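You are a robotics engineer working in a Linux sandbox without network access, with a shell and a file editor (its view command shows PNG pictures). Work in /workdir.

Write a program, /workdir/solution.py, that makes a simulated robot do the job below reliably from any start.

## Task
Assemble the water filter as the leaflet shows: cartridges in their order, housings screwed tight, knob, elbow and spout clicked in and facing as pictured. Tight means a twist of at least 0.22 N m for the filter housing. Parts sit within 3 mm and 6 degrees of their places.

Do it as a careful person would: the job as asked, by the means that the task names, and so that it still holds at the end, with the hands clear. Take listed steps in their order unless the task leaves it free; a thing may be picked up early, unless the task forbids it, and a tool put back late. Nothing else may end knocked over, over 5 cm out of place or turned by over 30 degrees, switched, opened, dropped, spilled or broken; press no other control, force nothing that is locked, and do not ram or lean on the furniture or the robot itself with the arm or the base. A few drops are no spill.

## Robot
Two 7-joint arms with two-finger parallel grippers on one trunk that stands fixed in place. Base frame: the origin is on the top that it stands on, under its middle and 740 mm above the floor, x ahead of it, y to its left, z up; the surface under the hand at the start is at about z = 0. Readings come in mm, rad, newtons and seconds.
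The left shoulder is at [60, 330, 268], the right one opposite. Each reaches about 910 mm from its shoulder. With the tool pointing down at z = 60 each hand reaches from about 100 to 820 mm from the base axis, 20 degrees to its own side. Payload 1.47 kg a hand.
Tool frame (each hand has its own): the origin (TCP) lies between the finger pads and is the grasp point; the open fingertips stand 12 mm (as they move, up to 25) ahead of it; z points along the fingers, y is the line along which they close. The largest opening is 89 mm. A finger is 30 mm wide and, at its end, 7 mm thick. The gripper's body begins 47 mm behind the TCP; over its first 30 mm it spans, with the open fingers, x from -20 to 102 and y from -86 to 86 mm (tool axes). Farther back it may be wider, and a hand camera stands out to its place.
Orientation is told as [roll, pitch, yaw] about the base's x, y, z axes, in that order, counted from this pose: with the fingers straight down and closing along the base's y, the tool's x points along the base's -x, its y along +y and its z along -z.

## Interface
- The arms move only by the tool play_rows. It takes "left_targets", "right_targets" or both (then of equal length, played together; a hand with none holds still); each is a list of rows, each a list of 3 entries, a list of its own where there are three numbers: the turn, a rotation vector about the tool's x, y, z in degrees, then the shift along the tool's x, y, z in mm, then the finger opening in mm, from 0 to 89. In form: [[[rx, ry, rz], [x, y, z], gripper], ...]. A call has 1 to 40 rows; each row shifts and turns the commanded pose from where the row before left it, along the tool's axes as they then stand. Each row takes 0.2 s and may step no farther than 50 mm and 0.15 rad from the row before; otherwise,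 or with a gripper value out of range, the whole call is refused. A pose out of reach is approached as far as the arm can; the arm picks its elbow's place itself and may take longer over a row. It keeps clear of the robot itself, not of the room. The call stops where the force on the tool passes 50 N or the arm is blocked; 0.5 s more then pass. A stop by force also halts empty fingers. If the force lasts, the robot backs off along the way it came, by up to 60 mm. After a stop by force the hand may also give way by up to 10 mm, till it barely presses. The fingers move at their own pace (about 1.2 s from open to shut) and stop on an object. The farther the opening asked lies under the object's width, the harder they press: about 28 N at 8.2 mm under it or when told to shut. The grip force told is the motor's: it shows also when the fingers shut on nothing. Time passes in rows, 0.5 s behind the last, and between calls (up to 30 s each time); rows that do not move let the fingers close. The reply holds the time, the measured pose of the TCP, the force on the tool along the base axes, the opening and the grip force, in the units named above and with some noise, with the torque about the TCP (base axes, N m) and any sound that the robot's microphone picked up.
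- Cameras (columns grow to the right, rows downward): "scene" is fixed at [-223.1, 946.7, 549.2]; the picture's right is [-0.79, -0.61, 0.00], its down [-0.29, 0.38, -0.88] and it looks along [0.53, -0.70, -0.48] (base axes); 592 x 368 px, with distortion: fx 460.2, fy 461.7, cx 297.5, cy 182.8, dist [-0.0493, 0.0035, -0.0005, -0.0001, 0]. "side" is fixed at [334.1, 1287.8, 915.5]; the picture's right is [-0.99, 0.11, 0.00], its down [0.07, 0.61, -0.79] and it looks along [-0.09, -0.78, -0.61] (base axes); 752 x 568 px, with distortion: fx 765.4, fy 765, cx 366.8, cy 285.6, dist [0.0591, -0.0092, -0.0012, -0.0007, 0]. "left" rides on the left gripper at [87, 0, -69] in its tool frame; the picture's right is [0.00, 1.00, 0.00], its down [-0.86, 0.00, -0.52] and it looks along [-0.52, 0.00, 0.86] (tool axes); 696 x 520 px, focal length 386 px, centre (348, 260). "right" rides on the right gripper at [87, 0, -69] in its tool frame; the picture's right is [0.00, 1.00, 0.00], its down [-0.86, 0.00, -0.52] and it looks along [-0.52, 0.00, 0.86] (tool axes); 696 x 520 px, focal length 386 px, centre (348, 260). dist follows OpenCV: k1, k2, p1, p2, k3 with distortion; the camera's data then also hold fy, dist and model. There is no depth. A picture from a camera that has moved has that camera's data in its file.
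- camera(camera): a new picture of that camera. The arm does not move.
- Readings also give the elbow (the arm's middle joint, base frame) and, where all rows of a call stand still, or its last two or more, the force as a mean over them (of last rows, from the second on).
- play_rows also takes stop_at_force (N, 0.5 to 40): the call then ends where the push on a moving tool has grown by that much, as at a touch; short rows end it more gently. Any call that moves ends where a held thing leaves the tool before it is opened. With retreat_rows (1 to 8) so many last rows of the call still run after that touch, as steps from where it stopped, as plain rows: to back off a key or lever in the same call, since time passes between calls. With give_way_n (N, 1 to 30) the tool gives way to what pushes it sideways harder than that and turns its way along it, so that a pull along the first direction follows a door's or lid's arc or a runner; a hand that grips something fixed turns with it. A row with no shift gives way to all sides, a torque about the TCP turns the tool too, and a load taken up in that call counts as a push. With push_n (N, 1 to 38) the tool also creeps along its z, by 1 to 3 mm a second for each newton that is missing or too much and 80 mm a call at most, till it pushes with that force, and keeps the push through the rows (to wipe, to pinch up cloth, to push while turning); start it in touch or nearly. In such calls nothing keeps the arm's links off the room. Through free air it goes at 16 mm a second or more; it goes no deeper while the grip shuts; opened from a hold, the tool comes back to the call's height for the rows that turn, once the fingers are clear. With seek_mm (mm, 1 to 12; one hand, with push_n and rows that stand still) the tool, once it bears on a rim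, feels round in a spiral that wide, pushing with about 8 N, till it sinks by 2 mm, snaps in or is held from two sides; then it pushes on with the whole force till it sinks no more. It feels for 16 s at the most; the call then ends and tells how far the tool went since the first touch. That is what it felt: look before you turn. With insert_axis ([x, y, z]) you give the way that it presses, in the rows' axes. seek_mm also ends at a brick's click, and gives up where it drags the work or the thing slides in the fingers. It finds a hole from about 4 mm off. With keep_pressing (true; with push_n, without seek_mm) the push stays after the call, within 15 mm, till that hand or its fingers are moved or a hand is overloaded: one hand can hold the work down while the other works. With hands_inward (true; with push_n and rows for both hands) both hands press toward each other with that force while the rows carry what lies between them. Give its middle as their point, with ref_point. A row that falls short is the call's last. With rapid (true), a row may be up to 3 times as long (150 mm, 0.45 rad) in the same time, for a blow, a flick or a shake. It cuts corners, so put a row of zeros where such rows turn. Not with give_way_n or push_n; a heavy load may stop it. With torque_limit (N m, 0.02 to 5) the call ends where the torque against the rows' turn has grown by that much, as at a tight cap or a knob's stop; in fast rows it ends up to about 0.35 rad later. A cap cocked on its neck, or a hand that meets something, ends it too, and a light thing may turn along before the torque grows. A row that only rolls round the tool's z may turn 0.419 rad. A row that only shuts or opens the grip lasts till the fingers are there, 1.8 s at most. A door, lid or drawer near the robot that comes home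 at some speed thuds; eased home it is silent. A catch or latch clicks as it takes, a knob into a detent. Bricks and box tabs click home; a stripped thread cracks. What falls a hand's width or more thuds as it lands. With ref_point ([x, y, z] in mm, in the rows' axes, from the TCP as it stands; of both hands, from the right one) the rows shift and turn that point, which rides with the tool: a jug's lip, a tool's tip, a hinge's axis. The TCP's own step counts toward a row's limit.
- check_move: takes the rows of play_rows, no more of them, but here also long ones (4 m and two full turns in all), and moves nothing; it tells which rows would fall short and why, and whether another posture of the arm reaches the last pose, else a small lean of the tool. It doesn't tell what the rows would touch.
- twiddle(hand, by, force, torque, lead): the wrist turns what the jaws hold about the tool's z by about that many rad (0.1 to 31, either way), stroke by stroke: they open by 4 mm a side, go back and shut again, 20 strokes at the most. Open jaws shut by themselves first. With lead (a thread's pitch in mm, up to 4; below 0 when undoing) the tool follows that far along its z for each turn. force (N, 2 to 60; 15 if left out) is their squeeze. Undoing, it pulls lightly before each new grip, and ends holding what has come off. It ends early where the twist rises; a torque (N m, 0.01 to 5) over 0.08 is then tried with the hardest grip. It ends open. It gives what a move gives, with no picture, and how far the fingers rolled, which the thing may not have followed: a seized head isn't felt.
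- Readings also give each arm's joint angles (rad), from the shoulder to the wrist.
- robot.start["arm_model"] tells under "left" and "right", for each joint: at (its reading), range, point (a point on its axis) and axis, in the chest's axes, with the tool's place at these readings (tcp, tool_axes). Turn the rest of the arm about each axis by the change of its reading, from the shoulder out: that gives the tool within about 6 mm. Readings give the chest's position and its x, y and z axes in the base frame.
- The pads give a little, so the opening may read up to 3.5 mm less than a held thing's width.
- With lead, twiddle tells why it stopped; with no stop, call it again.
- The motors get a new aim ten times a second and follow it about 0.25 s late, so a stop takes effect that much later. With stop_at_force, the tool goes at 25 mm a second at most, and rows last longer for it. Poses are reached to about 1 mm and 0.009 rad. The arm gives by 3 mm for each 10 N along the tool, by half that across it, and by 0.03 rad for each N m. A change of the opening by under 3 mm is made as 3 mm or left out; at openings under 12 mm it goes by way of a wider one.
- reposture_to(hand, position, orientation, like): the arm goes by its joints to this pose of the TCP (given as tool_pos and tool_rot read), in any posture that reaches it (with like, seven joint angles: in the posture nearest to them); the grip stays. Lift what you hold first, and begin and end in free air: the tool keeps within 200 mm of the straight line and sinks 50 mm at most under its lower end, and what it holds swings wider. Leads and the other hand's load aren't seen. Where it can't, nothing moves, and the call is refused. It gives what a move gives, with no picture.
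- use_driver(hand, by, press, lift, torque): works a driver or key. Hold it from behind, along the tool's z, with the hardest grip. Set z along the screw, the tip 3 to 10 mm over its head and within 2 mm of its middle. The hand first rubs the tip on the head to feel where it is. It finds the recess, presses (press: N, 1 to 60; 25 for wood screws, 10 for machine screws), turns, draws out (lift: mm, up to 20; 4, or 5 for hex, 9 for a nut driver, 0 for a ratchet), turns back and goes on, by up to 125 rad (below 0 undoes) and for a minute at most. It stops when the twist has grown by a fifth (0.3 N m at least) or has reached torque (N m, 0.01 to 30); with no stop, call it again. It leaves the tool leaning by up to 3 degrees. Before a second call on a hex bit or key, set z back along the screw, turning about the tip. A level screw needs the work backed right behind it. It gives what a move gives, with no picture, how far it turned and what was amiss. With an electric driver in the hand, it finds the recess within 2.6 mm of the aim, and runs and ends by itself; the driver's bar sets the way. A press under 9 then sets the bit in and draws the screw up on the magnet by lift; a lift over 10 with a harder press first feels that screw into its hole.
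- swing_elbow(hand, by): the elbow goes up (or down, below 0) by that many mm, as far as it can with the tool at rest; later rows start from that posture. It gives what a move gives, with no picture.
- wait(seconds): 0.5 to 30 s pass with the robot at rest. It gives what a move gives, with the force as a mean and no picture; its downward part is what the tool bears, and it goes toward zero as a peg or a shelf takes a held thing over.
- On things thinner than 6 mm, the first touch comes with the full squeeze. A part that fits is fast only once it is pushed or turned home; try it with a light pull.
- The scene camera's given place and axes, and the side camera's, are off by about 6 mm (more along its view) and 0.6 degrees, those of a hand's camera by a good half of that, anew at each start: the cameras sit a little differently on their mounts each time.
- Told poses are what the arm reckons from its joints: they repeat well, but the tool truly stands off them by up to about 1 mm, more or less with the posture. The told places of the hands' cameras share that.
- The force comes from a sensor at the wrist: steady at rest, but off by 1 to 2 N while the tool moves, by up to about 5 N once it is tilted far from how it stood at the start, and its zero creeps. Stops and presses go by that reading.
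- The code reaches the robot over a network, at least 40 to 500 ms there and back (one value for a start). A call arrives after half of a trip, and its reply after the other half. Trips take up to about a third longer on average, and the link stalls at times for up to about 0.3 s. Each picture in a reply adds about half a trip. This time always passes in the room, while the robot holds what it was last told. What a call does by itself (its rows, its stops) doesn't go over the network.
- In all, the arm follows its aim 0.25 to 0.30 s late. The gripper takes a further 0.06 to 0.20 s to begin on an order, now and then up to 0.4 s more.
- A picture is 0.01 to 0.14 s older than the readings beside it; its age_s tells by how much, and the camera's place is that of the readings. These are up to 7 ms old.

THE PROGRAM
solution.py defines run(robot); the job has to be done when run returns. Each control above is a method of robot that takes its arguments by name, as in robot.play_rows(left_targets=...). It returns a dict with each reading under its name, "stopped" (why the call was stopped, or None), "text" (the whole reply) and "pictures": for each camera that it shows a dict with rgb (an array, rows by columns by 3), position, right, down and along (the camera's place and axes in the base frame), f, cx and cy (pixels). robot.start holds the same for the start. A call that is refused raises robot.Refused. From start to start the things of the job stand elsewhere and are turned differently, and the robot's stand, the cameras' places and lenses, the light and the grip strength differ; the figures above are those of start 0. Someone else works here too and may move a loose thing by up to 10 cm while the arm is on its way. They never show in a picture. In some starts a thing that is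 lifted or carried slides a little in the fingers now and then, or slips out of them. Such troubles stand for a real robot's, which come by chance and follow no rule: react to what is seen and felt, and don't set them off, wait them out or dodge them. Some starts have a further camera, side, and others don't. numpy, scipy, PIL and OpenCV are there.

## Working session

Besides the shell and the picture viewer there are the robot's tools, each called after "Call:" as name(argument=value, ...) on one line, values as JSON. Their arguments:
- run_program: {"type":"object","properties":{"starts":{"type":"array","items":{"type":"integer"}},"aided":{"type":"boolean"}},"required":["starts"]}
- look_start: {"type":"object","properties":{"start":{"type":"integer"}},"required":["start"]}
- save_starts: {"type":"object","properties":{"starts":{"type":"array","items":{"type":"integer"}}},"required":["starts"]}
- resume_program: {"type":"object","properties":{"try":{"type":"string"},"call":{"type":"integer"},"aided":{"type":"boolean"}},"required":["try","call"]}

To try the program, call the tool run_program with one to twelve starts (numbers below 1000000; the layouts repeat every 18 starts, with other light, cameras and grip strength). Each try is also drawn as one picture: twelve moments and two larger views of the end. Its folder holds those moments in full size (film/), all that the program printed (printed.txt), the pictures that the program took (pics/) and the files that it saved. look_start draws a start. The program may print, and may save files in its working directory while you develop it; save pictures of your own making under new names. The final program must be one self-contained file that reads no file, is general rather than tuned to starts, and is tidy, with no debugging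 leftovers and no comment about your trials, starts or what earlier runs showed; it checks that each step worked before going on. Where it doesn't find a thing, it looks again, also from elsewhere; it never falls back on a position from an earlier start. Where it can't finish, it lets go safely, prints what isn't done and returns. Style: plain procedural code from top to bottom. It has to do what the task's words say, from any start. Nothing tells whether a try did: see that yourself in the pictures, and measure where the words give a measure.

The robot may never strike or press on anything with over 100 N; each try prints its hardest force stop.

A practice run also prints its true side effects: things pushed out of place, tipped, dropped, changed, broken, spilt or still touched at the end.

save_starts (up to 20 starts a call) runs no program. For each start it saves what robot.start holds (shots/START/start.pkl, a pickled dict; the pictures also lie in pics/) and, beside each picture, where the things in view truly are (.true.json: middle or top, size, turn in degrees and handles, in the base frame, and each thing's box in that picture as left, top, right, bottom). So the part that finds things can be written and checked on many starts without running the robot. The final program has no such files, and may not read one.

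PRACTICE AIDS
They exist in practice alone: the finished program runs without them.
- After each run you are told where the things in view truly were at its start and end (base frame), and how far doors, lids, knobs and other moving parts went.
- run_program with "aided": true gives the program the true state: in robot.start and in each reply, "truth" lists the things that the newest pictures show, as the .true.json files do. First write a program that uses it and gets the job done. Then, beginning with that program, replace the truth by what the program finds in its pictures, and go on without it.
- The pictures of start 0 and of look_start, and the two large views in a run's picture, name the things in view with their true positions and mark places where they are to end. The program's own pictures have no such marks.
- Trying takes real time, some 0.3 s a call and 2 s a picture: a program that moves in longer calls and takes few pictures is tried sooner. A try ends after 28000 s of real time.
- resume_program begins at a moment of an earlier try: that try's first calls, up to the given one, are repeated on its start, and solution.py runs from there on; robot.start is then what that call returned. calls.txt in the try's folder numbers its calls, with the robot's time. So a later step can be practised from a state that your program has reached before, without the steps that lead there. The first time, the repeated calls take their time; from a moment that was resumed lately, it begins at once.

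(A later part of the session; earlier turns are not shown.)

```bash
cd /workdir && cat src/g_find* src/h_survey*
```

```text
# ---------------------------------------------------------------- finding things by their paint

# Each paint under white light: the ends of a line in (log red/green, log blue/green), how far from that line
# it may lie, and the range of its log brightness (0 is white plastic in full light).
PAINTS = {
    "table": ((0.21, -0.12), (0.38, -0.41), 0.075, -1.65, -0.3),
    "red": ((0.7, -0.12), (1.5, -0.16), 0.14, -3, 1),
    "orange": ((0.52, -0.48), (0.72, -0.9), 0.08, -3, 1),
    "green": ((-0.3, -0.26), (-1.1, -0.72), 0.14, -3, 1),
    "blue": ((-0.2, 0.33), (-0.8, 0.65), 0.15, -3, 1),
    "clear": ((-0.17, 0.13), (0.06, -0.04), 0.06, -1.8, 1),
    "white": ((0, 0), (0.05, -0.09), 0.06, -1.15, 2),
    "black": ((0, 0.03), (0.08, -0.08), 0.1, -5, -1.1),
    "glossy": ((0, 0.03), (0.3, -0.3), 0.13, -5, -1.35),
    "metal": ((0, 0), (0.1, -0.13), 0.07, -1.6, 2),
    "chrome": ((0, 0), (0.14, -0.18), 0.07, -1.6, 2)}
TABLE_TINT = np.array([0.33, -0.31, -1.0], np.float32)


def tints(view):
    red, green, blue = cv2.split(np.log(cv2.GaussianBlur(view["rgb"].astype(np.float32), (0, 0), 0.8) + 4))
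    return np.dstack([red - green, blue - green, (red + green + blue) / 3])


def balance(views):
    """Takes each camera's colour cast from the wood of the table."""
    for hand in {view["hand"] for view in views}:
        seen = np.vstack([tints(view)[::4, ::4].reshape(-1, 3) for view in views if view["hand"] == hand])
        bot["cast"][hand] = np.median(seen[(seen[:, 0] > 0.1) & (seen[:, 0] - seen[:, 1] > 0.25)], 0) - TABLE_TINT
    for view in views:
        for known in [*PAINTS, "wood"]:
            view.pop(known, None)


def paint_map(view, paint):
    """How well each pixel fits this paint, from 0 to 255."""
    if paint not in view:
        a, b, tolerance, darkest, brightest = PAINTS[paint]
        tint = tints(view) - bot["cast"][view["hand"]]
        off, line = tint[..., :2] - np.float32(a), np.float32(b) - np.float32(a)
        off -= np.clip(off @ line / (line @ line), 0, 1)[..., None] * line
        chroma = np.clip(1.5 - np.hypot(off[..., 0], off[..., 1]) / tolerance, 0, 1)
        light = np.clip(0.5 + 4 * np.minimum(tint[..., 2] - darkest, brightest - tint[..., 2]), 0, 1)
        view[paint] = (255 * chroma * light).astype(np.uint8)
    return view[paint]


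def paint_share(views, solids, T, others=()):
    """How well the pictures show the paints of the solids in this pose, from 0 to 1."""
    solids, shares = placed(solids, T), []
    for paint in {solid[3] for solid in solids} - {None}:
        points = np.vstack([inner_points(solid) for solid in solids if solid[3] == paint])
        covers = [solid for solid in solids if solid[3] not in (paint, None)] + list(others)
        for view in views:
            local = apply(inverse(camera_pose(view)), points)
            shown = (sample(clear_of_robot(view), pixels(view, local), 0) > 0) & (local[:, 2] > 20)
            shown &= ~hidden(camera_pose(view)[:3, 3], points, covers)
            shares += list(sample(paint_map(view, paint), pixels(view, local[shown]), 0) / 255)
    return sum(shares) / max(len(shares), 6)


def level_image(view, image, height, corner, shape, cell):
    """The picture laid onto a grid of cells at this height."""
    eye = camera_pose(view)
    if height > eye[2, 3] - 30:
        return np.zeros(shape, image.dtype)
    to_camera = eye[:3, :3].T @ np.c_[cell * Y, cell * X, [corner[0] + cell / 2, corner[1] + cell / 2, height] - eye[:3, 3]]
    lens = np.array([[view["f"], 0, view["centre"][0]], [0, view["f"], view["centre"][1]], [0, 0, 1]])
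    return cv2.warpPerspective(image, lens @ to_camera, tuple(shape[::-1]), flags=cv2.INTER_LINEAR | cv2.WARP_INVERSE_MAP)


def template(kind, rest):
    """Points on top of a resting part, and others just round it that must not show its paint: (pose, points, paints, weights)."""
    low, high = bounds(placed(SHAPES[kind], pose(rest)))
    T = pose(rest, -np.r_[(low + high)[:2] / 2, low[2]])
    solids = [solid for solid in placed(SHAPES[kind], T) if solid[3]]
    step = 5.0 if kind == "base" else 1.5
    grid = lattice(bounds(solids)[0] - [7 * step, 7 * step, 0], bounds(solids)[1] + [7 * step, 7 * step, 0], step)
    owner = np.zeros(grid.shape[:3], int)
    for number, solid in enumerate(solids, 1):
        owner[distance_to(grid.reshape(-1, 3), [solid]).reshape(owner.shape) < 0.2] = number
    top = owner.shape[2] - 1 - (owner[..., ::-1] > 0).argmax(2)
    away, (i, j) = ndimage.distance_transform_edt(~owner.any(2), return_indices=True)
    heights = grid[i, j, top[i, j], 2]
    points = np.dstack([grid[..., 0, :2], ndimage.grey_closing(heights, 31) if kind == "cup" else heights]).reshape(-1, 3)
    paints = np.array([solid[3] for solid in solids])[owner[i, j, top[i, j]] - 1].ravel()
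    inside, beside = away.ravel() == 0, (away.ravel() > 2) & (away.ravel() < 6)
    chosen = []
    for paint in sorted(set(paints)):
        own = inside & (paints == paint)
        off = ndimage.distance_transform_edt(~own.reshape(away.shape)).ravel()
        for zone, sign in ((own, 1), (beside & (off < off[beside].min() + 4), -1)):
            pool = np.random.default_rng(0).permutation(np.flatnonzero(zone))[:36]
            chosen += [(points[k], paint, sign * np.sqrt(own.sum()) / len(pool)) for k in pool]
    points, paints, weights = map(np.array, zip(*chosen))
    return T, points, paints, weights / np.maximum(weights, 0).sum()


def overlaps(kind, T, solids):
    points = np.vstack([inner_points(solid) for solid in placed(SHAPES[kind], T)])
    return (distance_to(points, solids) < -1).mean() > 0.08


def proposals(views, kind, ways, low, high, floors, known, count):
    """For each way of resting, the poses in a rectangle and apart from the known solids where the template fits best."""
    cell, border = (5.0, 44) if kind == "base" else (2.5, 40)
    size = np.ceil((np.array(high) - low) / cell).astype(int)
    grid = (np.array(low) - border * cell, tuple(size + 2 * border), cell)
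    counts, shares, found, least = {}, {}, [], 1.3 if len(views) > 4 else 1

    def share(paint, height):
        if height not in counts:
            counts[height] = sum(level_image(view, clear_of_robot(view), height, *grid).astype(np.float32) for view in views)
        if (paint, height) not in shares:
            total = sum(level_image(view, paint_map(view, paint) * clear_of_robot(view), height, *grid).astype(np.float32) for view in views)
            shares[paint, height] = (total / 255 / np.maximum(counts[height], least)) ** (1.5 if paint == "chrome" else 3)
        return shares[paint, height]

    for rest in ways:
        if (kind, rest.tobytes()) not in world["templates"]:
            world["templates"][kind, rest.tobytes()] = template(kind, rest)
        T, points, paints, weights = world["templates"][kind, rest.tobytes()]
        yaws = range(0, 180, {"base": 4, "spout": 7}.get(kind, 12)) if kind in FACING or abs(rest[2, 2]) < 0.5 else [0]
        peaks = []
        for floor in floors:
            best, best_yaw = np.full(size, -1.0, np.float32), np.zeros(size)
            for yaw in yaws:
                score = np.zeros(size, np.float32)
                steps = np.round(points @ spin(Z, yaw).T / cell).astype(int) + border
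                for (i, j, _), z, paint, weight in zip(steps, points[:, 2], paints, weights):
                    score += np.float32(weight) * share(paint, 4 * round((z + floor) / 4))[i:i + size[0], j:j + size[1]]
                best_yaw[score > best] = yaw
                np.maximum(best, score, out=best)
            peaks += [(best[i, j], best_yaw[i, j], [*(low + (np.array([i, j]) + 0.5) * cell), floor])
                      for i, j in np.argwhere((best == ndimage.maximum_filter(best, 9)) & (best > 0.12))]
        poses = (pose(spin(Z, yaw), place) @ T for _, yaw, place in sorted(peaks, reverse=True)[:60])
        found += islice((T for T in poses if not overlaps(kind, T, known)), count)
    return found


def views_of(views, point, count=6):
    """The views that show this point, the nearest first."""
    local = [apply(inverse(camera_pose(view)), [point]) for view in views]
    shown = [(np.linalg.norm(p), k) for k, p in enumerate(local)
             if p[0, 2] > 20 and sample(clear_of_robot(views[k]), pixels(views[k], p), 0)[0]]
    return [views[k] for _, k in sorted(shown)[:count]]


def confirm(views, kind, T, spread, others=(), about=None, widths=(5, 3, 1.5, 0.8, 0.5)):
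    """Fits a part to the pictures from this pose on. Gives the pose, how sure it is (0 to 1) and how much was seen."""
    T, borne = fit_pose(views, SHAPES[kind], T, spread, widths, others, about)
    painted = paint_share(views, SHAPES[kind], T, others) / (0.4 if kind in ("spout", "cup") else 0.75)
    return T, borne.sum() / max(len(borne), 30) * min(1, painted), len(borne) / len(views)


def confirm_facing(views, kind, T, spread, others, **options):
    """The same for a part that, if it stands in a socket, may also have turned about its axis."""
    fit = confirm(views, kind, T, spread, others, **options)
    if kind in FACING and T[2, 2] > 0.9 and fit[1] < 0.6:
        turned = max((confirm(views, kind, T @ pose(spin(Z, yaw)), spread, others, **options) for yaw in range(8, 360, 8)),
                     key=lambda option: (option[1] - 0.25) * np.sqrt(min(option[2], fit[2] + 10)))
        return turned if turned[1] > fit[1] + 0.15 else fit
    return fit


def apart(kind, T, other):
    return np.linalg.norm(apply(T - other, middle(kind))[:2]) > (45 if kind == "spout" else 22)


def sightings(views, kind, ways, low, high, floors, known, count):
    """The places in a rectangle where the pictures show such a part apart from the known solids, as (sureness, pose).

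    A knob looks much the same however it lies, so it is tried on its side at every yaw.
    """
    spread = [3, 3, 0.5, 1, 1, 5] if len(floors) == 1 else [3, 3, 3, 8, 8, 8]
    fitted, found = [], []

    def try_poses(poses):
        near = views_of(views, apply(poses[0], middle(kind)))
        close = [solid for solid in known if np.linalg.norm((solid[0] - poses[0])[:2, 3]) < 150 + solid[1].max()]
        for start in poses if near else ():
            fit, sure, seen = confirm(near, kind, start, spread, close)
            fitted.append((fit, sure * (0.8 if len(near) == 1 and len(views) > 4 else 1), seen))
            if sure < (0.25 if kind == "spout" else 0.1):
                break
        fitted.sort(key=lambda fit: (0.25 - fit[1]) * fit[2])

    for T in proposals(views, kind, ways, low, high, floors, known + world["fixed"], count + (12 if len(floors) == 1 else 5)):
        try_poses(turned_round(T, T[:3, 3], (0, -4, 4) if kind == "spout" else [0]))
    for T, _, _ in fitted[:3] if kind == "knob" and len(floors) > 1 else ():
        try_poses([shifted(start, max(0, lowest(kind, T) - 2) * Z) for start in resting_at(kind, ROLLED, apply(T, middle(kind))[:2])])
    for T, sure, _ in fitted:
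        if sure > 0.3 and all(apart(kind, T, other) for _, other in found):
            found.append((sure, T))
    return sorted(found, key=lambda sighting: -sighting[0])


def find(views, kind, low, high, known, count, like=None):
    """Up to so many sightings of a part: resting like this pose or, failing that, in any way and also on other things."""
    found = []
    if like is not None:
        ways = [rest for rest in rests(kind) if any(abs(rest[2, 2] - T[2, 2]) < 0.6 for T in like)]
        found = sightings(views, kind, ways, low, high, [bounds(placed(SHAPES[kind], like[0]))[0][2]], known, count)[:count]
    if len(found) < count or found[-1][0] < 0.52:
        for sure, T in sightings(views, kind, rests(kind), low, high, [0, 11, PLATE], known, count):
            rivals = [k for k, (_, other) in enumerate(found) if not apart(kind, T, other)]
            if all(sure > found[k][0] + 0.1 for k in rivals):
                found = [sighting for k, sighting in enumerate(found) if k not in rivals] + [(sure - 0.1 * bool(like), T)]
    return sorted((sighting for sighting in found if sighting[0] > 0.3), key=lambda sighting: -sighting[0])[:count]


def as_laid_out(kind):
    """The poses, bar place and yaw, in which such parts are laid out for the job."""
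    if kind == "elbow":
        return [pose(spin(X, 90), 8.5 * Z)]
    return [pose(None, {"ring": 11, "spout": 10}.get(kind, 0) * Z)] + [pose(ROLLED)] * (kind == "housing")


def calibrate(hand, views, base):
    """Finds how a hand's camera sits on its mount, from pictures of the base. Gives the base's pose and how sure it is."""
    views = views_of([view for view in views if view["hand"] == hand], apply(base, [0, 0, PLATE]), 9)

    def poses_for(values):
        T = base @ small_move([*values[6:8], 0, 0, 0, values[8]])
        return [inverse(shifted(view["told"], off) @ small_move(values[:6])) @ T for view, off in zip(views, values[9:].reshape(-1, 3))]

    spread = np.r_[5, 5, 5, 0.5, 0.5, 0.5, 10, 10, 3, np.full(3 * len(views), 0.3)]
    values, borne = fit_edges(views, SHAPES["base"], poses_for, spread, (14, 10, 6, 4, 3, 2, 1.5, 1))
    bot["mount"][hand] = small_move(values[:6])
    return base @ small_move([*values[6:8], 0, 0, 0, values[8]]), borne.mean()


def free_of_things(views, height):
    """The map's cells at this height through which a picture shows the table's wood."""
    for view in views:
        if "wood" not in view:
            view["wood"] = (cv2.GaussianBlur(paint_map(view, "table"), (0, 0), 2.5) > 170) * clear_of_robot(view)
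    return sum(level_image(view, view["wood"], height, MAP_CORNER, MAP_SHAPE[:2], FIELD_CELL) for view in views) > 0


def map_table(views):
    """Keeps the arms within the table as far as it has been seen, for it may end at a wall. Gives its near edge."""
    low, high = np.percentile(map_cells()[ndimage.binary_opening(free_of_things(views, 0), np.ones((3, 3)))], [0.2, 99.8], axis=0)
    world["walls"] = np.array([np.minimum(world["walls"][0], low), np.maximum(world["walls"][1], high)])
    return low[0]


def heights_in(views):
    """How high things may stand on the table, going by where the pictures show its wood."""
    free = np.dstack([free_of_things(views, level * FIELD_CELL + 1) for level in range(MAP_SHAPE[2])])
    return np.where(free.any(2), free.argmax(2), MAP_SHAPE[2]) * FIELD_CELL


def map_clutter(views):
    """Maps the other things than the parts."""
    heights = ndimage.grey_closing(np.minimum(heights_in(views), unknown_heights()), (3, 3))
    heights[map_cells()[..., 0] < map_table(views) + 20] = 0
    world["heights"] = heights
    strike_from_clutter(world["fixed"] + [solid for part in world["parts"] for solid in solids_of(part)])


def strike_from_clutter(solids):
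    cells, heights = map_cells().reshape(-1, 2), world["heights"].copy()
    filled = [(T, half, bore and 0, paint) for T, half, bore, paint in solids]
    beside = np.min([distance_to(np.c_[cells, np.full(len(cells), z)], filled) for z in (10, 25, 90)], 0) < 14
    heights[beside.reshape(heights.shape)] = 0
    set_heights(ndimage.grey_opening(heights, (2, 2)))


# ---------------------------------------------------------------- surveying the table

EYE_HEIGHT = 430


def look_down(x, y, hands=HANDS):
    """A picture straight down on a spot, or as near to it as a hand can get. Gives a list of one view or none."""
    spots = [np.array([x, y]) + share * np.array([370 - x, 0.3 * (world["middle"] - y)]) for share in (0, 0.25, 0.5)]
    view = look_from([np.r_[spot, EYE_HEIGHT] for spot in spots], [x, y, 0], hands)
    return [view] if view else []


def views_round(place, eyes, yaws):
    """Pictures of a place from these sides, each from the first of these offsets that a hand can reach."""
    return list(filter(None, (look_from([place + spin(Z, yaw) @ eye for eye in eyes], place) for yaw in yaws)))


def close_views(place):
    return views_round(place, ([170, 0, 260], [110, 0, 310]), (45, 135, 225, 315))


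def find_base(views, low=(100, -600), high=(620, 700), count=1):
    """The base's pose in a rectangle, fitted to so many of the nearest views; None if it does not show."""
    fits = []
    for T, yaw in product(proposals(views, "base", rests("base"), np.array(low), high, [0], world["fixed"], 2), (0, 180)):
        T = T @ pose(spin(Z, yaw))
        on_it = [solid for part in fitted_parts() for solid in placed(SHAPES[part["kind"]], T @ part["seat"])]
        near = views_of(views, T[:3, 3], count)
        if near:
            fits.append(confirm(near, "base", T, [8, 8, 6, 1, 1, 3], on_it, widths=(12, 8, 5, 3, 2, 1.5)))
    T, sure, _ = max(fits, key=lambda fit: fit[1], default=(None, 0, 0))
    return pose(spin(Z, heading(T[:3, 0])), [*T[:2, 3], 0]) if sure > 0.5 else None


def survey_spots(base):
    """The spots to look down on, for each hand those on its side, from the middle outward."""
    spots = [(base[0, 3] + x, base[1, 3] + y) for y in (135, -135, 400, -400) for x in (-150, 90, 330)]
    return {hand: sorted((spot for spot in spots if (spot[1] > 0) == (hand == "left")),
                         key=lambda spot: (round(abs(spot[1]) / 20), abs(spot[0] - 370))) for hand in HANDS}


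def look_for_base():
    """Looks over the table till the base shows. Gives its pose and the views."""
    views = []
    for spots in (((370, -130), (370, 130), (370, 390)), ((370, -390), (520, -130), (520, 260), (220, 130), (370, 600))):
        for x, y in spots:
            views += look_down(x, y, [HANDS[int(y < 0)]])
        balance(views)
        map_table(views)
        base = find_base(views)
        if base is not None:
            return base, views
    raise Trouble("the filter base is nowhere to be seen")


def look_at_base(hand, base, turn):
    """Pictures of the base with the camera rolled four ways."""
    views = []
    for roll, height in ((turn, 340), (turn + 90, 380), (turn + 180, 340), (turn + 270, 380)):
        eyes = [base[:3, 3] + [x, SIDE[hand] * y, height] for x, y in ((0, 0), (0, 80), (60, 80), (0, 160), (0, 240), (-60, 300))]
        views += filter(None, [look_from(eyes, base[:3, 3] + 40 * Z, [hand], [roll, roll + 20, roll - 20])])
    return views


def survey():
    """Finds the base, learns how the cameras sit, finds the parts and maps what else stands about."""
    base, views = look_for_base()
    world["middle"] = base[1, 3]
    for hand, spots in survey_spots(base).items():
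        for x, y in spots:
            if all(np.hypot(*(view["told"][:2, 3] - [x, y])) > 70 for view in views):
                views += look_down(x, y, [hand])
                map_table(views)
        views += look_at_base(hand, base, 0)
    balance(views)
    for hand in HANDS:
        fitted, sure = calibrate(hand, views, base)
        if sure < 0.5:
            more = look_at_base(hand, base, 45)
            again = find_base(more)
            fitted, sure = calibrate(hand, more, base if again is None else again)
        note("calibrated", hand, sure, fitted[:3, 3], heading(fitted[:3, 0]))
        if sure < 0.35:
            raise Trouble(f"the {hand} hand's pictures do not agree on the base")
        base = fitted
    for view in views:
        view.pop("unmasked", None)
    world["base"] = {"kind": "base", "pose": base, "seat": np.eye(4)}
    world["parts"] = [world["base"]]
    for kind, count in KIT.items():
        known = [solid for part in world["parts"] for solid in solids_of(part)]
        found = find(views, kind, base[:2, 3] - [330, 520], base[:2, 3] + [330, 520], known, count, as_laid_out(kind))
        for sure, T in found + [(0, None)] * (count - len(found)):
            world["parts"].append({"kind": kind, "pose": T if sure > 0.4 else None, "seat": None, "last": None, "moves": 0,
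                                   "missed": [], "mistaken": [], "doubtful": sure < 0.5, "remedies": 0})
            note("found", kind, sure, None if T is None else apply(T, middle(kind)))
    world["rack"] = [centre_of(part) for part in world["parts"] if part["kind"] == "ring" and part["pose"] is not None]
    world["first views"], world["laid out"] = views, [solid for part in loose_parts() for solid in solids_of(part)]
    map_clutter(views)


def lose(part, last):
    part.update(pose=None, seat=None, last=np.array(last[:2]), remedies=0)
    world["in doubt"] = True


def stood_there(kind, T, views):
    """Whether the first pictures already show such a thing in this pose, in a place where no part was."""
    centre = apply(T, middle(kind))
    before, now = (paint_share(views_of(some, centre), SHAPES[kind], T) for some in (world["first views"], views))
    return before > 0.6 * now and distance_to(centre[None], world["laid out"])[0] > 15


def spot_part(part, views, low, high, least):
    """Looks for a lost part in these pictures. Things that were there before it got lost, or were mistaken for it, count less."""
    kind, was_seen = part["kind"], part["last"] is not None
    found = [(sure - 0.25 * (was_seen and stood_there(kind, T, views)) - 0.15 * sum(not apart(kind, T, other) for other in part["mistaken"]), T)
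             for sure, T in (find(views, kind, low, high, other_solids(part), 4) if views else [])]
    note("spotted", kind, *[x for sure, T in found for x in (sure, apply(T, middle(kind)))])
    sure, T = max(found, key=lambda sighting: sighting[0], default=(0, None))
    if sure > least:
        part.update(pose=T, doubtful=True)
        if not was_seen:
            strike_from_clutter(solids_of(part))
    return sure > least


def search(part):
    """Looks for a lost part round where it was last, and then over the whole table."""
    views = []
    if part["last"] is not None:
        for off in ((70, 0), (-50, 80), (-50, -80)):
            views += look_down(*(part["last"] + off))
        if spot_part(part, views, part["last"] - 220, part["last"] + 220, 0.42):
            return True
    base = world["base"]["pose"]
    for hand, spots in survey_spots(base).items():
        for x, y in spots:
            views += look_down(x + world["chance"].uniform(-40, 40), y + world["chance"].uniform(-40, 40), [hand])
    return spot_part(part, views, np.array([-120, base[1, 3] - 750]), np.array([world["walls"][1, 0], base[1, 3] + 750]), 0.3)


def look_round(place):
    """Looks at a place from low down on all sides, to learn how much room there is over the things near it."""
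    views = views_round(place, ([280, 0, 230], [240, 0, 300]), range(0, 360, 45))
    set_heights(np.minimum(world["heights"], ndimage.grey_closing(heights_in(views), (3, 3))))


def refit_base(views):
    """Finds the base anew as these pictures show it; the parts on it go along."""
    base = world["base"]
    others = other_solids(base) + held_solids()
    T, sure, _ = confirm(views, "base", base["pose"], [1.5, 1.5, 0.25, 0.03, 0.03, 0.3], others, widths=(3, 2, 1.2, 0.8, 0.5))
    if sure < 0.35:
        T, sure, _ = confirm(views, "base", base["pose"], [10, 10, 0.25, 0.03, 0.03, 4], others, widths=(12, 8, 5, 3, 1.5, 0.8))
    if sure < 0.35:
        world["in doubt"] = True
        raise Trouble("the base is not where it was")
    move_base(T)


def move_base(T):
    base = pose(spin(Z, heading(T[:3, 0])), [*T[:2, 3], np.clip(T[2, 3], -1.5, 1.5)])
    for part in world["parts"]:
        if part["seat"] is not None:
            part["pose"] = base @ part["seat"]


def held_solids():
    return [solid for hand, part in bot["held"].items() if part for solid in placed(SHAPES[part["kind"]], tool_pose(hand) @ part["in_hand"])]
```

```bash
cd /workdir && cat src/i_plan* src/k_main*
```

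```text
# ---------------------------------------------------------------- planning grips and moves

# Where a part may be taken: the grip's middle, the line along which the fingers close, the width there,
# how far the fingertips should reach past that middle, and what it costs to choose this grip.
CARTRIDGE_GRIPS = [((0, 0, 68), Y, 31.6, 13, 0)]
GRIPS = {
    "ring": [((0, 21, 2.4), Y, 10.3, 2.4, 0)],
    "white cartridge": CARTRIDGE_GRIPS, "black cartridge": CARTRIDGE_GRIPS, "orange cartridge": CARTRIDGE_GRIPS,
    "cap": [((0, 0, 6.5), Y, 39.2, 5, 0), ((0, 0, 3.5), Y, 39.2, 5, 3)],
    "housing": [((0, 0, 84), Y, 51.2, 14, 0), ((0, 0, 55), Y, 50, 12, 2), ((0, 0, 25), Y, 50, 12, 4)],
    "knob": [((0, 0, 12), Y, 25.8, 8, 0), ((0, 0, 4), Y, 25.8, 8, 4)],
    "cup": [((0, 0, 15), Y, 44, 7, 0), ((0, 0, 6), Y, 44, 7, 3)],
    "elbow": [grip for side in (1, -1) for grip in (((8.7, 0, 16), side * X, 34.6, 9, 0), ((4, 0, 16), side * Y, 17, 10, 1),
                                                    ((0, 0, 6.45), side * Z, 40.1, 7, 3))],
    "spout": [((8, 0, 138), side * Y, 10.2, 16, 0) for side in (1, -1)]
    + [((0, 0, z), side * X, 10.2, 4, 2 + abs(z - 75) / 15) for side in (1, -1) for z in (55, 75, 92)]}
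# The level on a part that the fingers have to stay above when it is put in its place.
LIP = {"cup": 6, "elbow": 1.5, "white cartridge": 20, "black cartridge": 20, "orange cartridge": 20}
PAD_OFFSETS = np.array(list(product(np.arange(-12, 12.1, 1.5), np.arange(2, 17, 0.5))))


def lowest(kind, T):
    return bounds(placed(SHAPES[kind], T))[0][2]


def alike(kind, T):
    """The poses in which a round part looks the same as in this one, the first with its y level."""
    if kind in FACING:
        return [T]
    level = np.cross(Z, T[:3, 2]) if abs(T[2, 2]) < 0.9999 else Y
    T = pose(np.c_[np.cross(unit(level), T[:3, 2]), unit(level), T[:3, 2]], T[:3, 3])
    ends = [T] + [T @ pose(INVERTED, 2 * middle(kind))] * (kind == "ring" or "cartridge" in kind)
    return [end @ pose(spin(Z, roll)) for end in ends for roll in range(0, 360, 15)]


def turned_round(T, about, yaws=range(0, 360, 15)):
    return [pose(spin(Z, yaw), about) @ pose(None, -np.asarray(about)) @ T for yaw in yaws]


def grip_in(grip, turn, aside, floors):
    """The tool's pose in the part's axes for this grip and turn, about so far aside, with the fingers above each floor.

    A floor is (its upward direction in the part's axes, its level). Also gives what the grip lacks; None if there is none.
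    """
    centre, _, width, depth, cost = grip
    tips = centre + np.c_[-PAD_OFFSETS[:, 0], 0 * PAD_OFFSETS[:, 0], PAD_OFFSETS[:, 1]] @ turn.T
    lack = cost + abs(aside) / 2.5 + ((PAD_OFFSETS[:, 0] - aside) / 12) ** 2 + 3 * (1 - PAD_OFFSETS[:, 1] / depth) ** 2
    for up, level in floors:
        lack[tips @ up - 15 * abs(turn[:, 0] @ up) - (width / 2 + 12) * abs(turn[:, 1] @ up) < level + 1.3] = np.inf
    best = lack.argmin()
    return (pose(turn, tips[best] - fingertip(width) * turn[:, 2]), lack[best]) if np.isfinite(lack[best]) else None


def way_at(kind, T, in_hand, rise):
    """The tool's poses for a part resting in this pose: drawn back, gripping, and with the part lifted clear.

    The hand stands upright over a ring, also if that leans. Near the foot of an arm, it rises outward.
    """
    tool = T @ inverse(in_hand)
    if kind == "ring":
        tool = pose(tool_turn(heading(-tool[:3, 0])), apply(tool, 23 * Z) + 23 * Z)
    from_foot = min(((tool[:3, 3] - shoulder) * [1, 1, 0] for shoulder in bot["shoulder"].values()), key=np.linalg.norm)
    outward = np.clip(140 - np.linalg.norm(from_foot), 0, 25) * unit(from_foot)
    return [shifted(tool, 120 * unit(0.6 * Z - tool[:3, 2])), tool, shifted(tool, rise * Z + outward)]


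def rise_from(part, T):
    """How far the part has to go up from this pose to be above all that stands near."""
    near = [bounds([solid])[1][2] for solid in other_solids(part, np.inf) if np.linalg.norm((solid[0] - T)[:2, 3]) < 110]
    return max(45, max([CRUISE_HEIGHT + 10] + [top + 30 for top in near]) - lowest(part["kind"], T))


def best_way(hand, part, poses, in_hand, width, taking, rise):
    """Of these poses of the part, the one where the hand can best take or leave it: (cost, joints, way, pose) or None."""
    kind = part["kind"]
    balls = hand_balls((wide_for if taking else loose_for)(kind, width))
    back, tool, _ = way_at(kind, poses[0], in_hand, rise)
    for share in (0, 0.2, 0.4):
        if (distance_to(apply(tool + share * (back - tool), balls[:, :3]), placed(SHAPES[kind], poses[0])) < balls[:, 3] - 1).any():
            return None
    ways = [way_at(kind, T, in_hand, rise)[::1 if taking else -1] for T in poses]
    found = reach(hand, ways, np.vstack([balls, hand_balls(width)[len(BODY_BALLS):]]), part)
    return found and (found[0], found[1], ways[found[2]], poses[found[2]])


def wide_for(kind, width):
    """How wide the fingers are opened to come down round a part."""
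    return 22 if kind == "ring" else width + 11


def loose_for(kind, width):
    """How wide they are opened to let it go."""
    return 14 if kind == "ring" else width + 10


def is_level(kind, T, closing):
    """Whether fingers that close along this line of a part in this pose stand alike. A leaning ring is taken at its high side."""
    if kind == "ring":
        return abs(T[2, 2]) > 0.995 or T[2, 1] > 1.3 * abs(T[2, 0])
    return abs(T[2, :3] @ closing) < 0.2


def plan_move(part, targets, lean=100, lip=0):
    """The best way to take a part and leave it in one of these poses, which all stand alike; None if there is none.

    The hand may lean by so many degrees there, and its fingers stay above the lip, a level on the part.
    """
    kind, sources = part["kind"], alike(part["kind"], part["pose"])
    floor, options = lowest(kind, part["pose"]), []
    for grip, angle in product(GRIPS[kind], range(-180, 180, 15)):
        ahead = spin(grip[1], angle) @ (X if grip[1][2] else -Z)
        turn = np.c_[np.cross(grip[1], ahead), grip[1], ahead]
        level = [T for T in sources if is_level(kind, T, grip[1]) and T[2, :3] @ ahead < 0.1]
        level = [T for T in level if abs(T[2, :3] @ ahead - min(T[2, :3] @ ahead for T in level)) < 0.15]
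        leans = [np.degrees(np.arccos(np.clip(-T[2, :3] @ ahead, -1, 1))) for T in level[:1] + targets[:1]]
        if not level or leans[1] > lean + 2 or abs(targets[0][2, :3] @ grip[1]) > 0.2 or kind == "ring" and (angle or leans[0] > 35):
            continue
        floors = [(level[0][2, :3], floor - level[0][2, 3]), (targets[0][2, :3], lip or lowest(kind, targets[0]) - targets[0][2, 3])]
        grips = [grip_in(grip, turn, 0, [])] if kind == "ring" else [grip_in(grip, turn, aside, floors) for aside in (0, 8, -8)]
        for tool, lack in filter(None, grips):
            cost = lack + sum((angle / 45) ** 2 for angle in leans) / 2 + leans[1] / 15 * (lean < 60)
            for missed in part["missed"]:
                cost += 2 * (np.linalg.norm(apply(tool - missed, 20 * Z)) < 12) + (abs(tool - missed)[:3, :3].max() < 0.3)
            options.append((cost + world["chance"].uniform(0, world["unrest"]), grip[2], inverse(tool), level))
    best, rises = None, [rise_from(part, T) for T in (part["pose"], targets[0])]
    for number, (cost, width, in_hand, level) in enumerate(sorted(options, key=lambda option: option[0])):
        for hand in HANDS:
            total = cost + 0.5 * (not is_parked(other_hand(hand)))
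            if best and (total + 1.5 > best["cost"] or number > best["number"] + 3):
                continue
            key = hand, np.round([part["pose"], in_hand], 2).tobytes()
            if key not in world["takes"]:
                world["takes"][key] = best_way(hand, part, level, in_hand, width, True, rises[0])
            take = world["takes"][key]
            leave = take and best_way(hand, part, targets, in_hand, width, False, rises[1])
            if leave and (best is None or total + take[0] + leave[0] < best["cost"]):
                best = {"cost": total + take[0] + leave[0], "number": best["number"] if best else number, "hand": hand,
                        "width": width, "in_hand": in_hand, "take": take, "leave": leave, "end": "table"}
    return best


def free_spots(part, away_from=()):
    """Places on the table with room all round, the roomiest and nearest first."""
    base = world["base"]["pose"][:2, 3]
    spots = lattice(np.r_[90, base[1] - 520], np.r_[base[0] + 300, base[1] + 520], 20).reshape(-1, 2)
    for place, distance in [(place, 170) for place in away_from] + [(place, 95) for place in world["rack"]]:
        spots = spots[np.linalg.norm(spots - place[:2], axis=1) > distance]
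    solids = world["fixed"] + [solid for other in world["parts"] if other is not part for solid in solids_of(other)]
    room = np.min([np.minimum(distance_to(points, solids, 110.0), clutter_distance(points))
                   for points in (np.c_[spots, np.full(len(spots), z)] for z in (10, 90))], 0)
    here = centre_of(part)[:2] if part["pose"] is not None else base
    cost = np.linalg.norm(spots - here, axis=1) / 12 + np.linalg.norm(spots - base, axis=1) / 20 - room
    cost += world["chance"].uniform(0, 15, len(spots))
    chosen = []
    for k in np.argsort(cost):
        if room[k] > (60 if part["kind"] in ("housing", "spout") else 42) and all(np.linalg.norm(spots[k] - spot) > 90 for spot in chosen):
            chosen.append(spots[k])
    return chosen[:8]


def resting_at(kind, turn, spot):
    """The poses of a part that rests on this spot of the table like this, at any yaw."""
    T = pose(turn, np.r_[spot, 0] - turn @ middle(kind) * [1, 1, 0])
    T = shifted(T, -lowest(kind, T) * Z)
    return turned_round(T, np.r_[spot, 0])


def lies_under(part):
    """The loose parts that lie on this one or lean over it."""
    return [other for other in world["parts"] if other is not part and other["pose"] is not None and other["seat"] is None
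            and any(overlaps(part["kind"], shifted(part["pose"], up * Z), solids_of(other)) for up in (6, 12, 25, 50))
            and centre_of(other)[2] > centre_of(part)[2]]


# ---------------------------------------------------------------- the job

def seat_at(place, height, facing=0):
    return pose(spin(Z, facing), [*place, height])


# The leaflet's steps in their order, each with its parts and their poses on the base.
STEPS = [[("ring", seat_at(neck, PLATE)) for neck in NECKS],
         [(colour + " cartridge", seat_at(neck, PLATE)) for colour, neck in zip(("white", "black", "orange"), NECKS)],
         [("cap", seat_at(neck, 111)) for neck in NECKS],
         [("housing", seat_at(neck, 36)) for neck in NECKS],
         [("knob", seat_at(SHAFT, 38)), ("cup", seat_at(DRIP_RING, PLATE))],
         [("elbow", seat_at(INLET, 48, 90)), ("spout", seat_at(OUTLET, 34, 180))]]
MOST_TROUBLES = 9


def plan_fitting(part, seat, any_facing=False):
    """The move that puts a part in its seat, or only sets it into its socket facing any way."""
    kind = part["kind"]
    T = shifted(world["base"]["pose"] @ seat, FITS[kind][1] * Z)
    targets = turned_round(T, T[:3, 3]) if any_facing or kind not in FACING else [T]
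    plan = plan_move(part, targets, 100 if any_facing else FITS[kind][2], LIP.get(kind, 0))
    return plan and {**plan, "end": "socket" if any_facing else "seat"}


def best_with_sequel(part, plans, plan_sequel):
    """Of these moves, the one that costs least together with what has to follow it."""
    was, options = part["pose"], []
    for plan in filter(None, plans):
        part["pose"] = plan["leave"][3]
        sequel = plan_sequel()
        part["pose"] = was
        if sequel:
            options.append({**plan, "cost": plan["cost"] + sequel["cost"]})
    return min(options, key=lambda option: option["cost"], default=None)


def plan_standing(part, seat, spots):
    """A move that stands the part up, in its socket or on one of these spots, so that the next one can fit it."""
    if part["kind"] in FACING:
        plans = [plan_fitting(part, seat, any_facing=True)]
    else:
        plans = [plan_move(part, resting_at(part["kind"], UPRIGHT, spot)) for spot in spots]
    return best_with_sequel(part, plans, lambda: plan_fitting(part, seat))


def plan_laying(part, seat, spots):
    """A move that lays the part on its side on one of these spots, turned so that it can be stood up from there."""
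    turns = [spin(X, 90), spin(X, -90)] if part["kind"] in FACING else [ROLLED] * (part["kind"] != "ring")
    for spot, turn in product(spots, turns):
        plans = [plan_move(part, [T]) for T in resting_at(part["kind"], turn, spot)[::2]]
        plan = best_with_sequel(part, plans, lambda: plan_fitting(part, seat) or plan_standing(part, seat, [spot]))
        if plan:
            return plan
    return None


def plan_clearing(part, away_from):
    """A move that takes a part out of the way, to rest as it does now."""
    turn = max(rests(part["kind"]), key=lambda rest: rest[2] @ part["pose"][2, :3])
    spots = [] if part["kind"] in FACING and turn[2, 2] > 0.5 else free_spots(part, away_from)
    return next(filter(None, (plan_move(part, resting_at(part["kind"], turn, spot)) for spot in spots)), None)


def ways_to_draw(part, seat):
    """The clear shifts of a ring, along its rack or else over the table, after which a hand can fit it."""
    was = part["pose"]
    places = world["rack"] if 6 < was[2, 3] < 16 else free_spots(part)
    for by in sorted((np.r_[place[:2] - was[:2, 3], 0] for place in places), key=np.linalg.norm):
        if np.linalg.norm(by) > 30 and room_gap(apply(was, 8 * Z) + np.linspace(0.3, 1, 12)[:, None] * by, 28, part) > 0:
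            part["pose"] = shifted(was, by)
            plan, part["pose"] = plan_fitting(part, seat), was
            if plan:
                yield by


def carry_out(part, seat, plan):
    """Takes the part and leaves it as planned. In its seat, it is made fast and checked."""
    hand, kind = plan["hand"], part["kind"]
    part["moves"] += 1
    take(part, plan)
    if plan["end"] == "table":
        return put_down(hand, plan["leave"])
    T = put_on_base(hand, plan["leave"])
    if plan["end"] == "socket":
        return let_go(hand, T)
    fast = click_in(hand) if kind in CLICKING else kind != "housing" or screw_on(hand, world["base"]["pose"] @ seat)
    let_go(hand, T)
    if not fast and not (kind in ("knob", "elbow") and press_on_top(hand, part)):
        raise Trouble(f"the {kind} does not come fast")
    world["daring"] = 0
    check_fitting(hand, part, seat)


def clear_away(part, places):
    plan = plan_clearing(part, places)
    if plan:
        carry_out(part, None, plan)
    return bool(plan)


def find_missing(kind):
    """Looks for a part that is not in sight: under the parts that stand raised, and all over the table."""
    part = next(part for part in world["parts"] if part["kind"] == kind and part["seat"] is None)
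    for other in loose_parts():
        place = centre_of(other)
        if lowest(other["kind"], other["pose"]) > 4 and other["kind"] not in ("ring", "spout") and clear_away(other, [place]):
            part["last"] = place[:2]
            break
    if not search(part):
        raise Trouble(f"no {kind} is to be seen")


def advance(kind, seat):
    """Makes the next move that brings such a part nearer to this seat. Tells whether there was one."""
    if all(part["kind"] != kind for part in loose_parts()):
        find_missing(kind)
    for part in loose_parts():
        if part["kind"] == kind and part["doubtful"] and part["pose"] is not None:
            look_closely(part)
    free = [part for part in loose_parts() if part["kind"] == kind and not lies_under(part)]
    axis = apply(world["base"]["pose"] @ seat, np.arange(0, 60, 5)[:, None] * Z)
    for part in loose_parts():
        if distance_to(axis, solids_of(part)).min() < bounds(SHAPES[kind])[1][1]:
            if part["kind"] != kind and clear_away(part, axis[:1]):
                return True
            if part["kind"] == kind == "ring" and np.linalg.norm((centre_of(part) - axis[0])[:2]) < 8 and press_ring(part, seat):
                return True
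            if part["kind"] == kind:
                free = [part]
    for planner in (lambda part: plan_fitting(part, seat), lambda part: plan_standing(part, seat, free_spots(part)),
                    lambda part: plan_laying(part, seat, free_spots(part)[:4])):
        options = [(plan["cost"], k, plan) for k, plan in enumerate(map(planner, free)) if plan]
        if options:
            _, k, plan = min(options)
            carry_out(free[k], seat, plan)
            return True
    return kind == "ring" and any(draw_ring(part, by) for part in free for by in ways_to_draw(part, seat))


def make_room(kind, seat):
    """Where no hand can get at a part or its seat: looks more closely, then shifts the part, then its neighbours."""
    ours = [part for part in loose_parts() if part["kind"] == kind]
    for part in sorted(ours, key=lambda part: part["remedies"]):
        part["remedies"] += 1
        if part["remedies"] == 1:
            if clutter_distance(centre_of(part)[None] + 70 * Z)[0] < 90:
                look_round(centre_of(part))
            return look_closely(part)
        if part["remedies"] % 3 == 2 and not lies_under(part) and clear_away(part, [centre_of(part)]):
            return
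    places = [centre_of(part) for part in ours] + [apply(world["base"]["pose"], seat[:3, 3])]
    others = [(min(np.linalg.norm((centre_of(other) - place)[:2]) for place in places), other)
              for other in loose_parts() if other["kind"] != kind]
    for distance, other in sorted(others, key=lambda near: near[0] + 60 * near[1]["moves"]):
        if distance < 150 and clear_away(other, places):
            return
    world["daring"] = min(world["daring"] + 3, 9)
    raise Trouble(f"no hand can get at the {kind}")


def open_seats(step):
    return [(kind, seat) for kind, seat in step if all(part["seat"] is not seat for part in world["parts"])]


def inspect():
    """Looks at the base from four sides, to see where it stands and whether the parts that show on it are still home."""
    place = world["base"]["pose"][:3, 3]
    views = close_views(place + 50 * Z)
    try:
        refit_base(views)
    except Trouble:
        base = find_base(views, place[:2] - 200, place[:2] + 200, 4)
        move_base(look_for_base()[0] if base is None else base)
        views = close_views(world["base"]["pose"][:3, 3] + 50 * Z)
        refit_base(views)
    housed = [part["seat"][1, 3] for part in fitted_parts() if part["kind"] == "housing"]
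    for part in fitted_parts():
        if part["kind"] == "housing" or part["seat"][1, 3] not in housed:
            check_seat(part, views)
    return views


def fell_on_its_seat(part, views):
    """Whether a lost part has dropped just where it was to go. One that is not screwed or clicked may then be home."""
    loose = part["kind"] in ("housing", *CLICKING)
    for kind, seat in open_seats(chain(*STEPS)):
        if kind == part["kind"]:
            if is_seated(part, shifted(seat, loose * FITS[kind][1] * Z), views) and not loose:
                part["seat"] = seat
            if part["pose"] is not None:
                return True
    return False


def catch_up():
    """Checks the work so far, and finds the parts that got lost."""
    views = inspect()
    world["in doubt"] = False
    for part in world["parts"]:
        if part["pose"] is None and part["last"] is not None and not fell_on_its_seat(part, views) and not search(part):
            part["last"] = None


def draw_up(hand):
    """Lifts a hand, with what it holds, over the things on the table."""
    balls = riding_balls(hand)
    low = (apply(tool_pose(hand), balls[:, :3])[:, 2] - balls[:, 3]).min()
    if low < 150:
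        way = Z if bot["held"][hand] else unit(0.6 * Z - tool_pose(hand)[:3, 2])
        nudge(hand, min((150 - low) / way[2], 80) * way, 8)
        nudge(hand, max(0, 150 - low - 80 * way[2]) * Z, 8)


def places_to_leave(hand):
    """Ways to put the held part back where it came from, or else on a free spot. A ring that leans is laid flat."""
    part = bot["held"][hand]
    kind = part["kind"]
    turns = [turn for turn in rests(kind) if kind not in FACING or abs(turn[2, 2]) < 0.5]
    elsewhere = (best_way(hand, part, resting_at(kind, turn, spot), part["in_hand"], part["width"], False, CRUISE_HEIGHT + 10)
                 for turn, spot in product(turns, free_spots(part)))
    _, _, way, was = part["home"]
    askew = kind == "ring" and max(tilt_between(was, np.eye(4)), tilt_between(way[1] @ part["in_hand"], was)) > 8
    return chain([] if askew else [part["home"]], filter(None, elsewhere), [part["home"]])


def recover(hand):
    """Gets a hand free and up after a trouble."""
    for leg in islice(places_to_leave(hand), 4) if bot["held"][hand] else [None]:
        try:
            draw_up(hand)
            check_load(hand)
            if bot["held"][hand]:
                put_down(hand, leg)
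            return
        except Trouble as trouble:
            print(trouble)


def assemble():
    """Makes move after move for the first of the leaflet's steps that is not done, till none is left or too much goes wrong."""
    troubles = np.zeros(len(STEPS), int)
    for move_number in range(120):
        number = next((k for k, step in enumerate(STEPS) if open_seats(step)), -1)
        if troubles[number] > MOST_TROUBLES or any(bot["held"].values()):
            return
        world.update(unrest=0.6 * troubles[number], takes={})
        seats = open_seats(STEPS[number])
        try:
            if world["in doubt"] or not seats:
                catch_up()
                if not any(map(open_seats, STEPS)):
                    return
            elif not any(advance(kind, seat) for kind, seat in seats):
                make_room(*seats[0])
        except Trouble as trouble:
            print(trouble)
            troubles[number] += 1
            for hand in HANDS:
                recover(hand)


def withdraw(hand):
    """Lowers what the hand still holds till it rests, lets go, and parks the arm."""
    if bot["held"][hand]:
        nudge(hand, -tool_pose(hand)[2, 3] * Z, 4, touch=3)
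        let_go(hand, tool_pose(hand) @ bot["held"][hand]["in_hand"])
    park(hand)


def run(robot):
    begin(robot)
    for attempt in range(2):
        try:
            survey()
            assemble()
            break
        except Trouble as trouble:
            print(trouble)
    for hand in HANDS:
        try:
            withdraw(hand)
        except Trouble as trouble:
            print(trouble)
    left = [kind for step in STEPS for kind, _ in open_seats(step)]
    print("Not in place: " + ", ".join(left) if left else "The water filter is assembled.")
```

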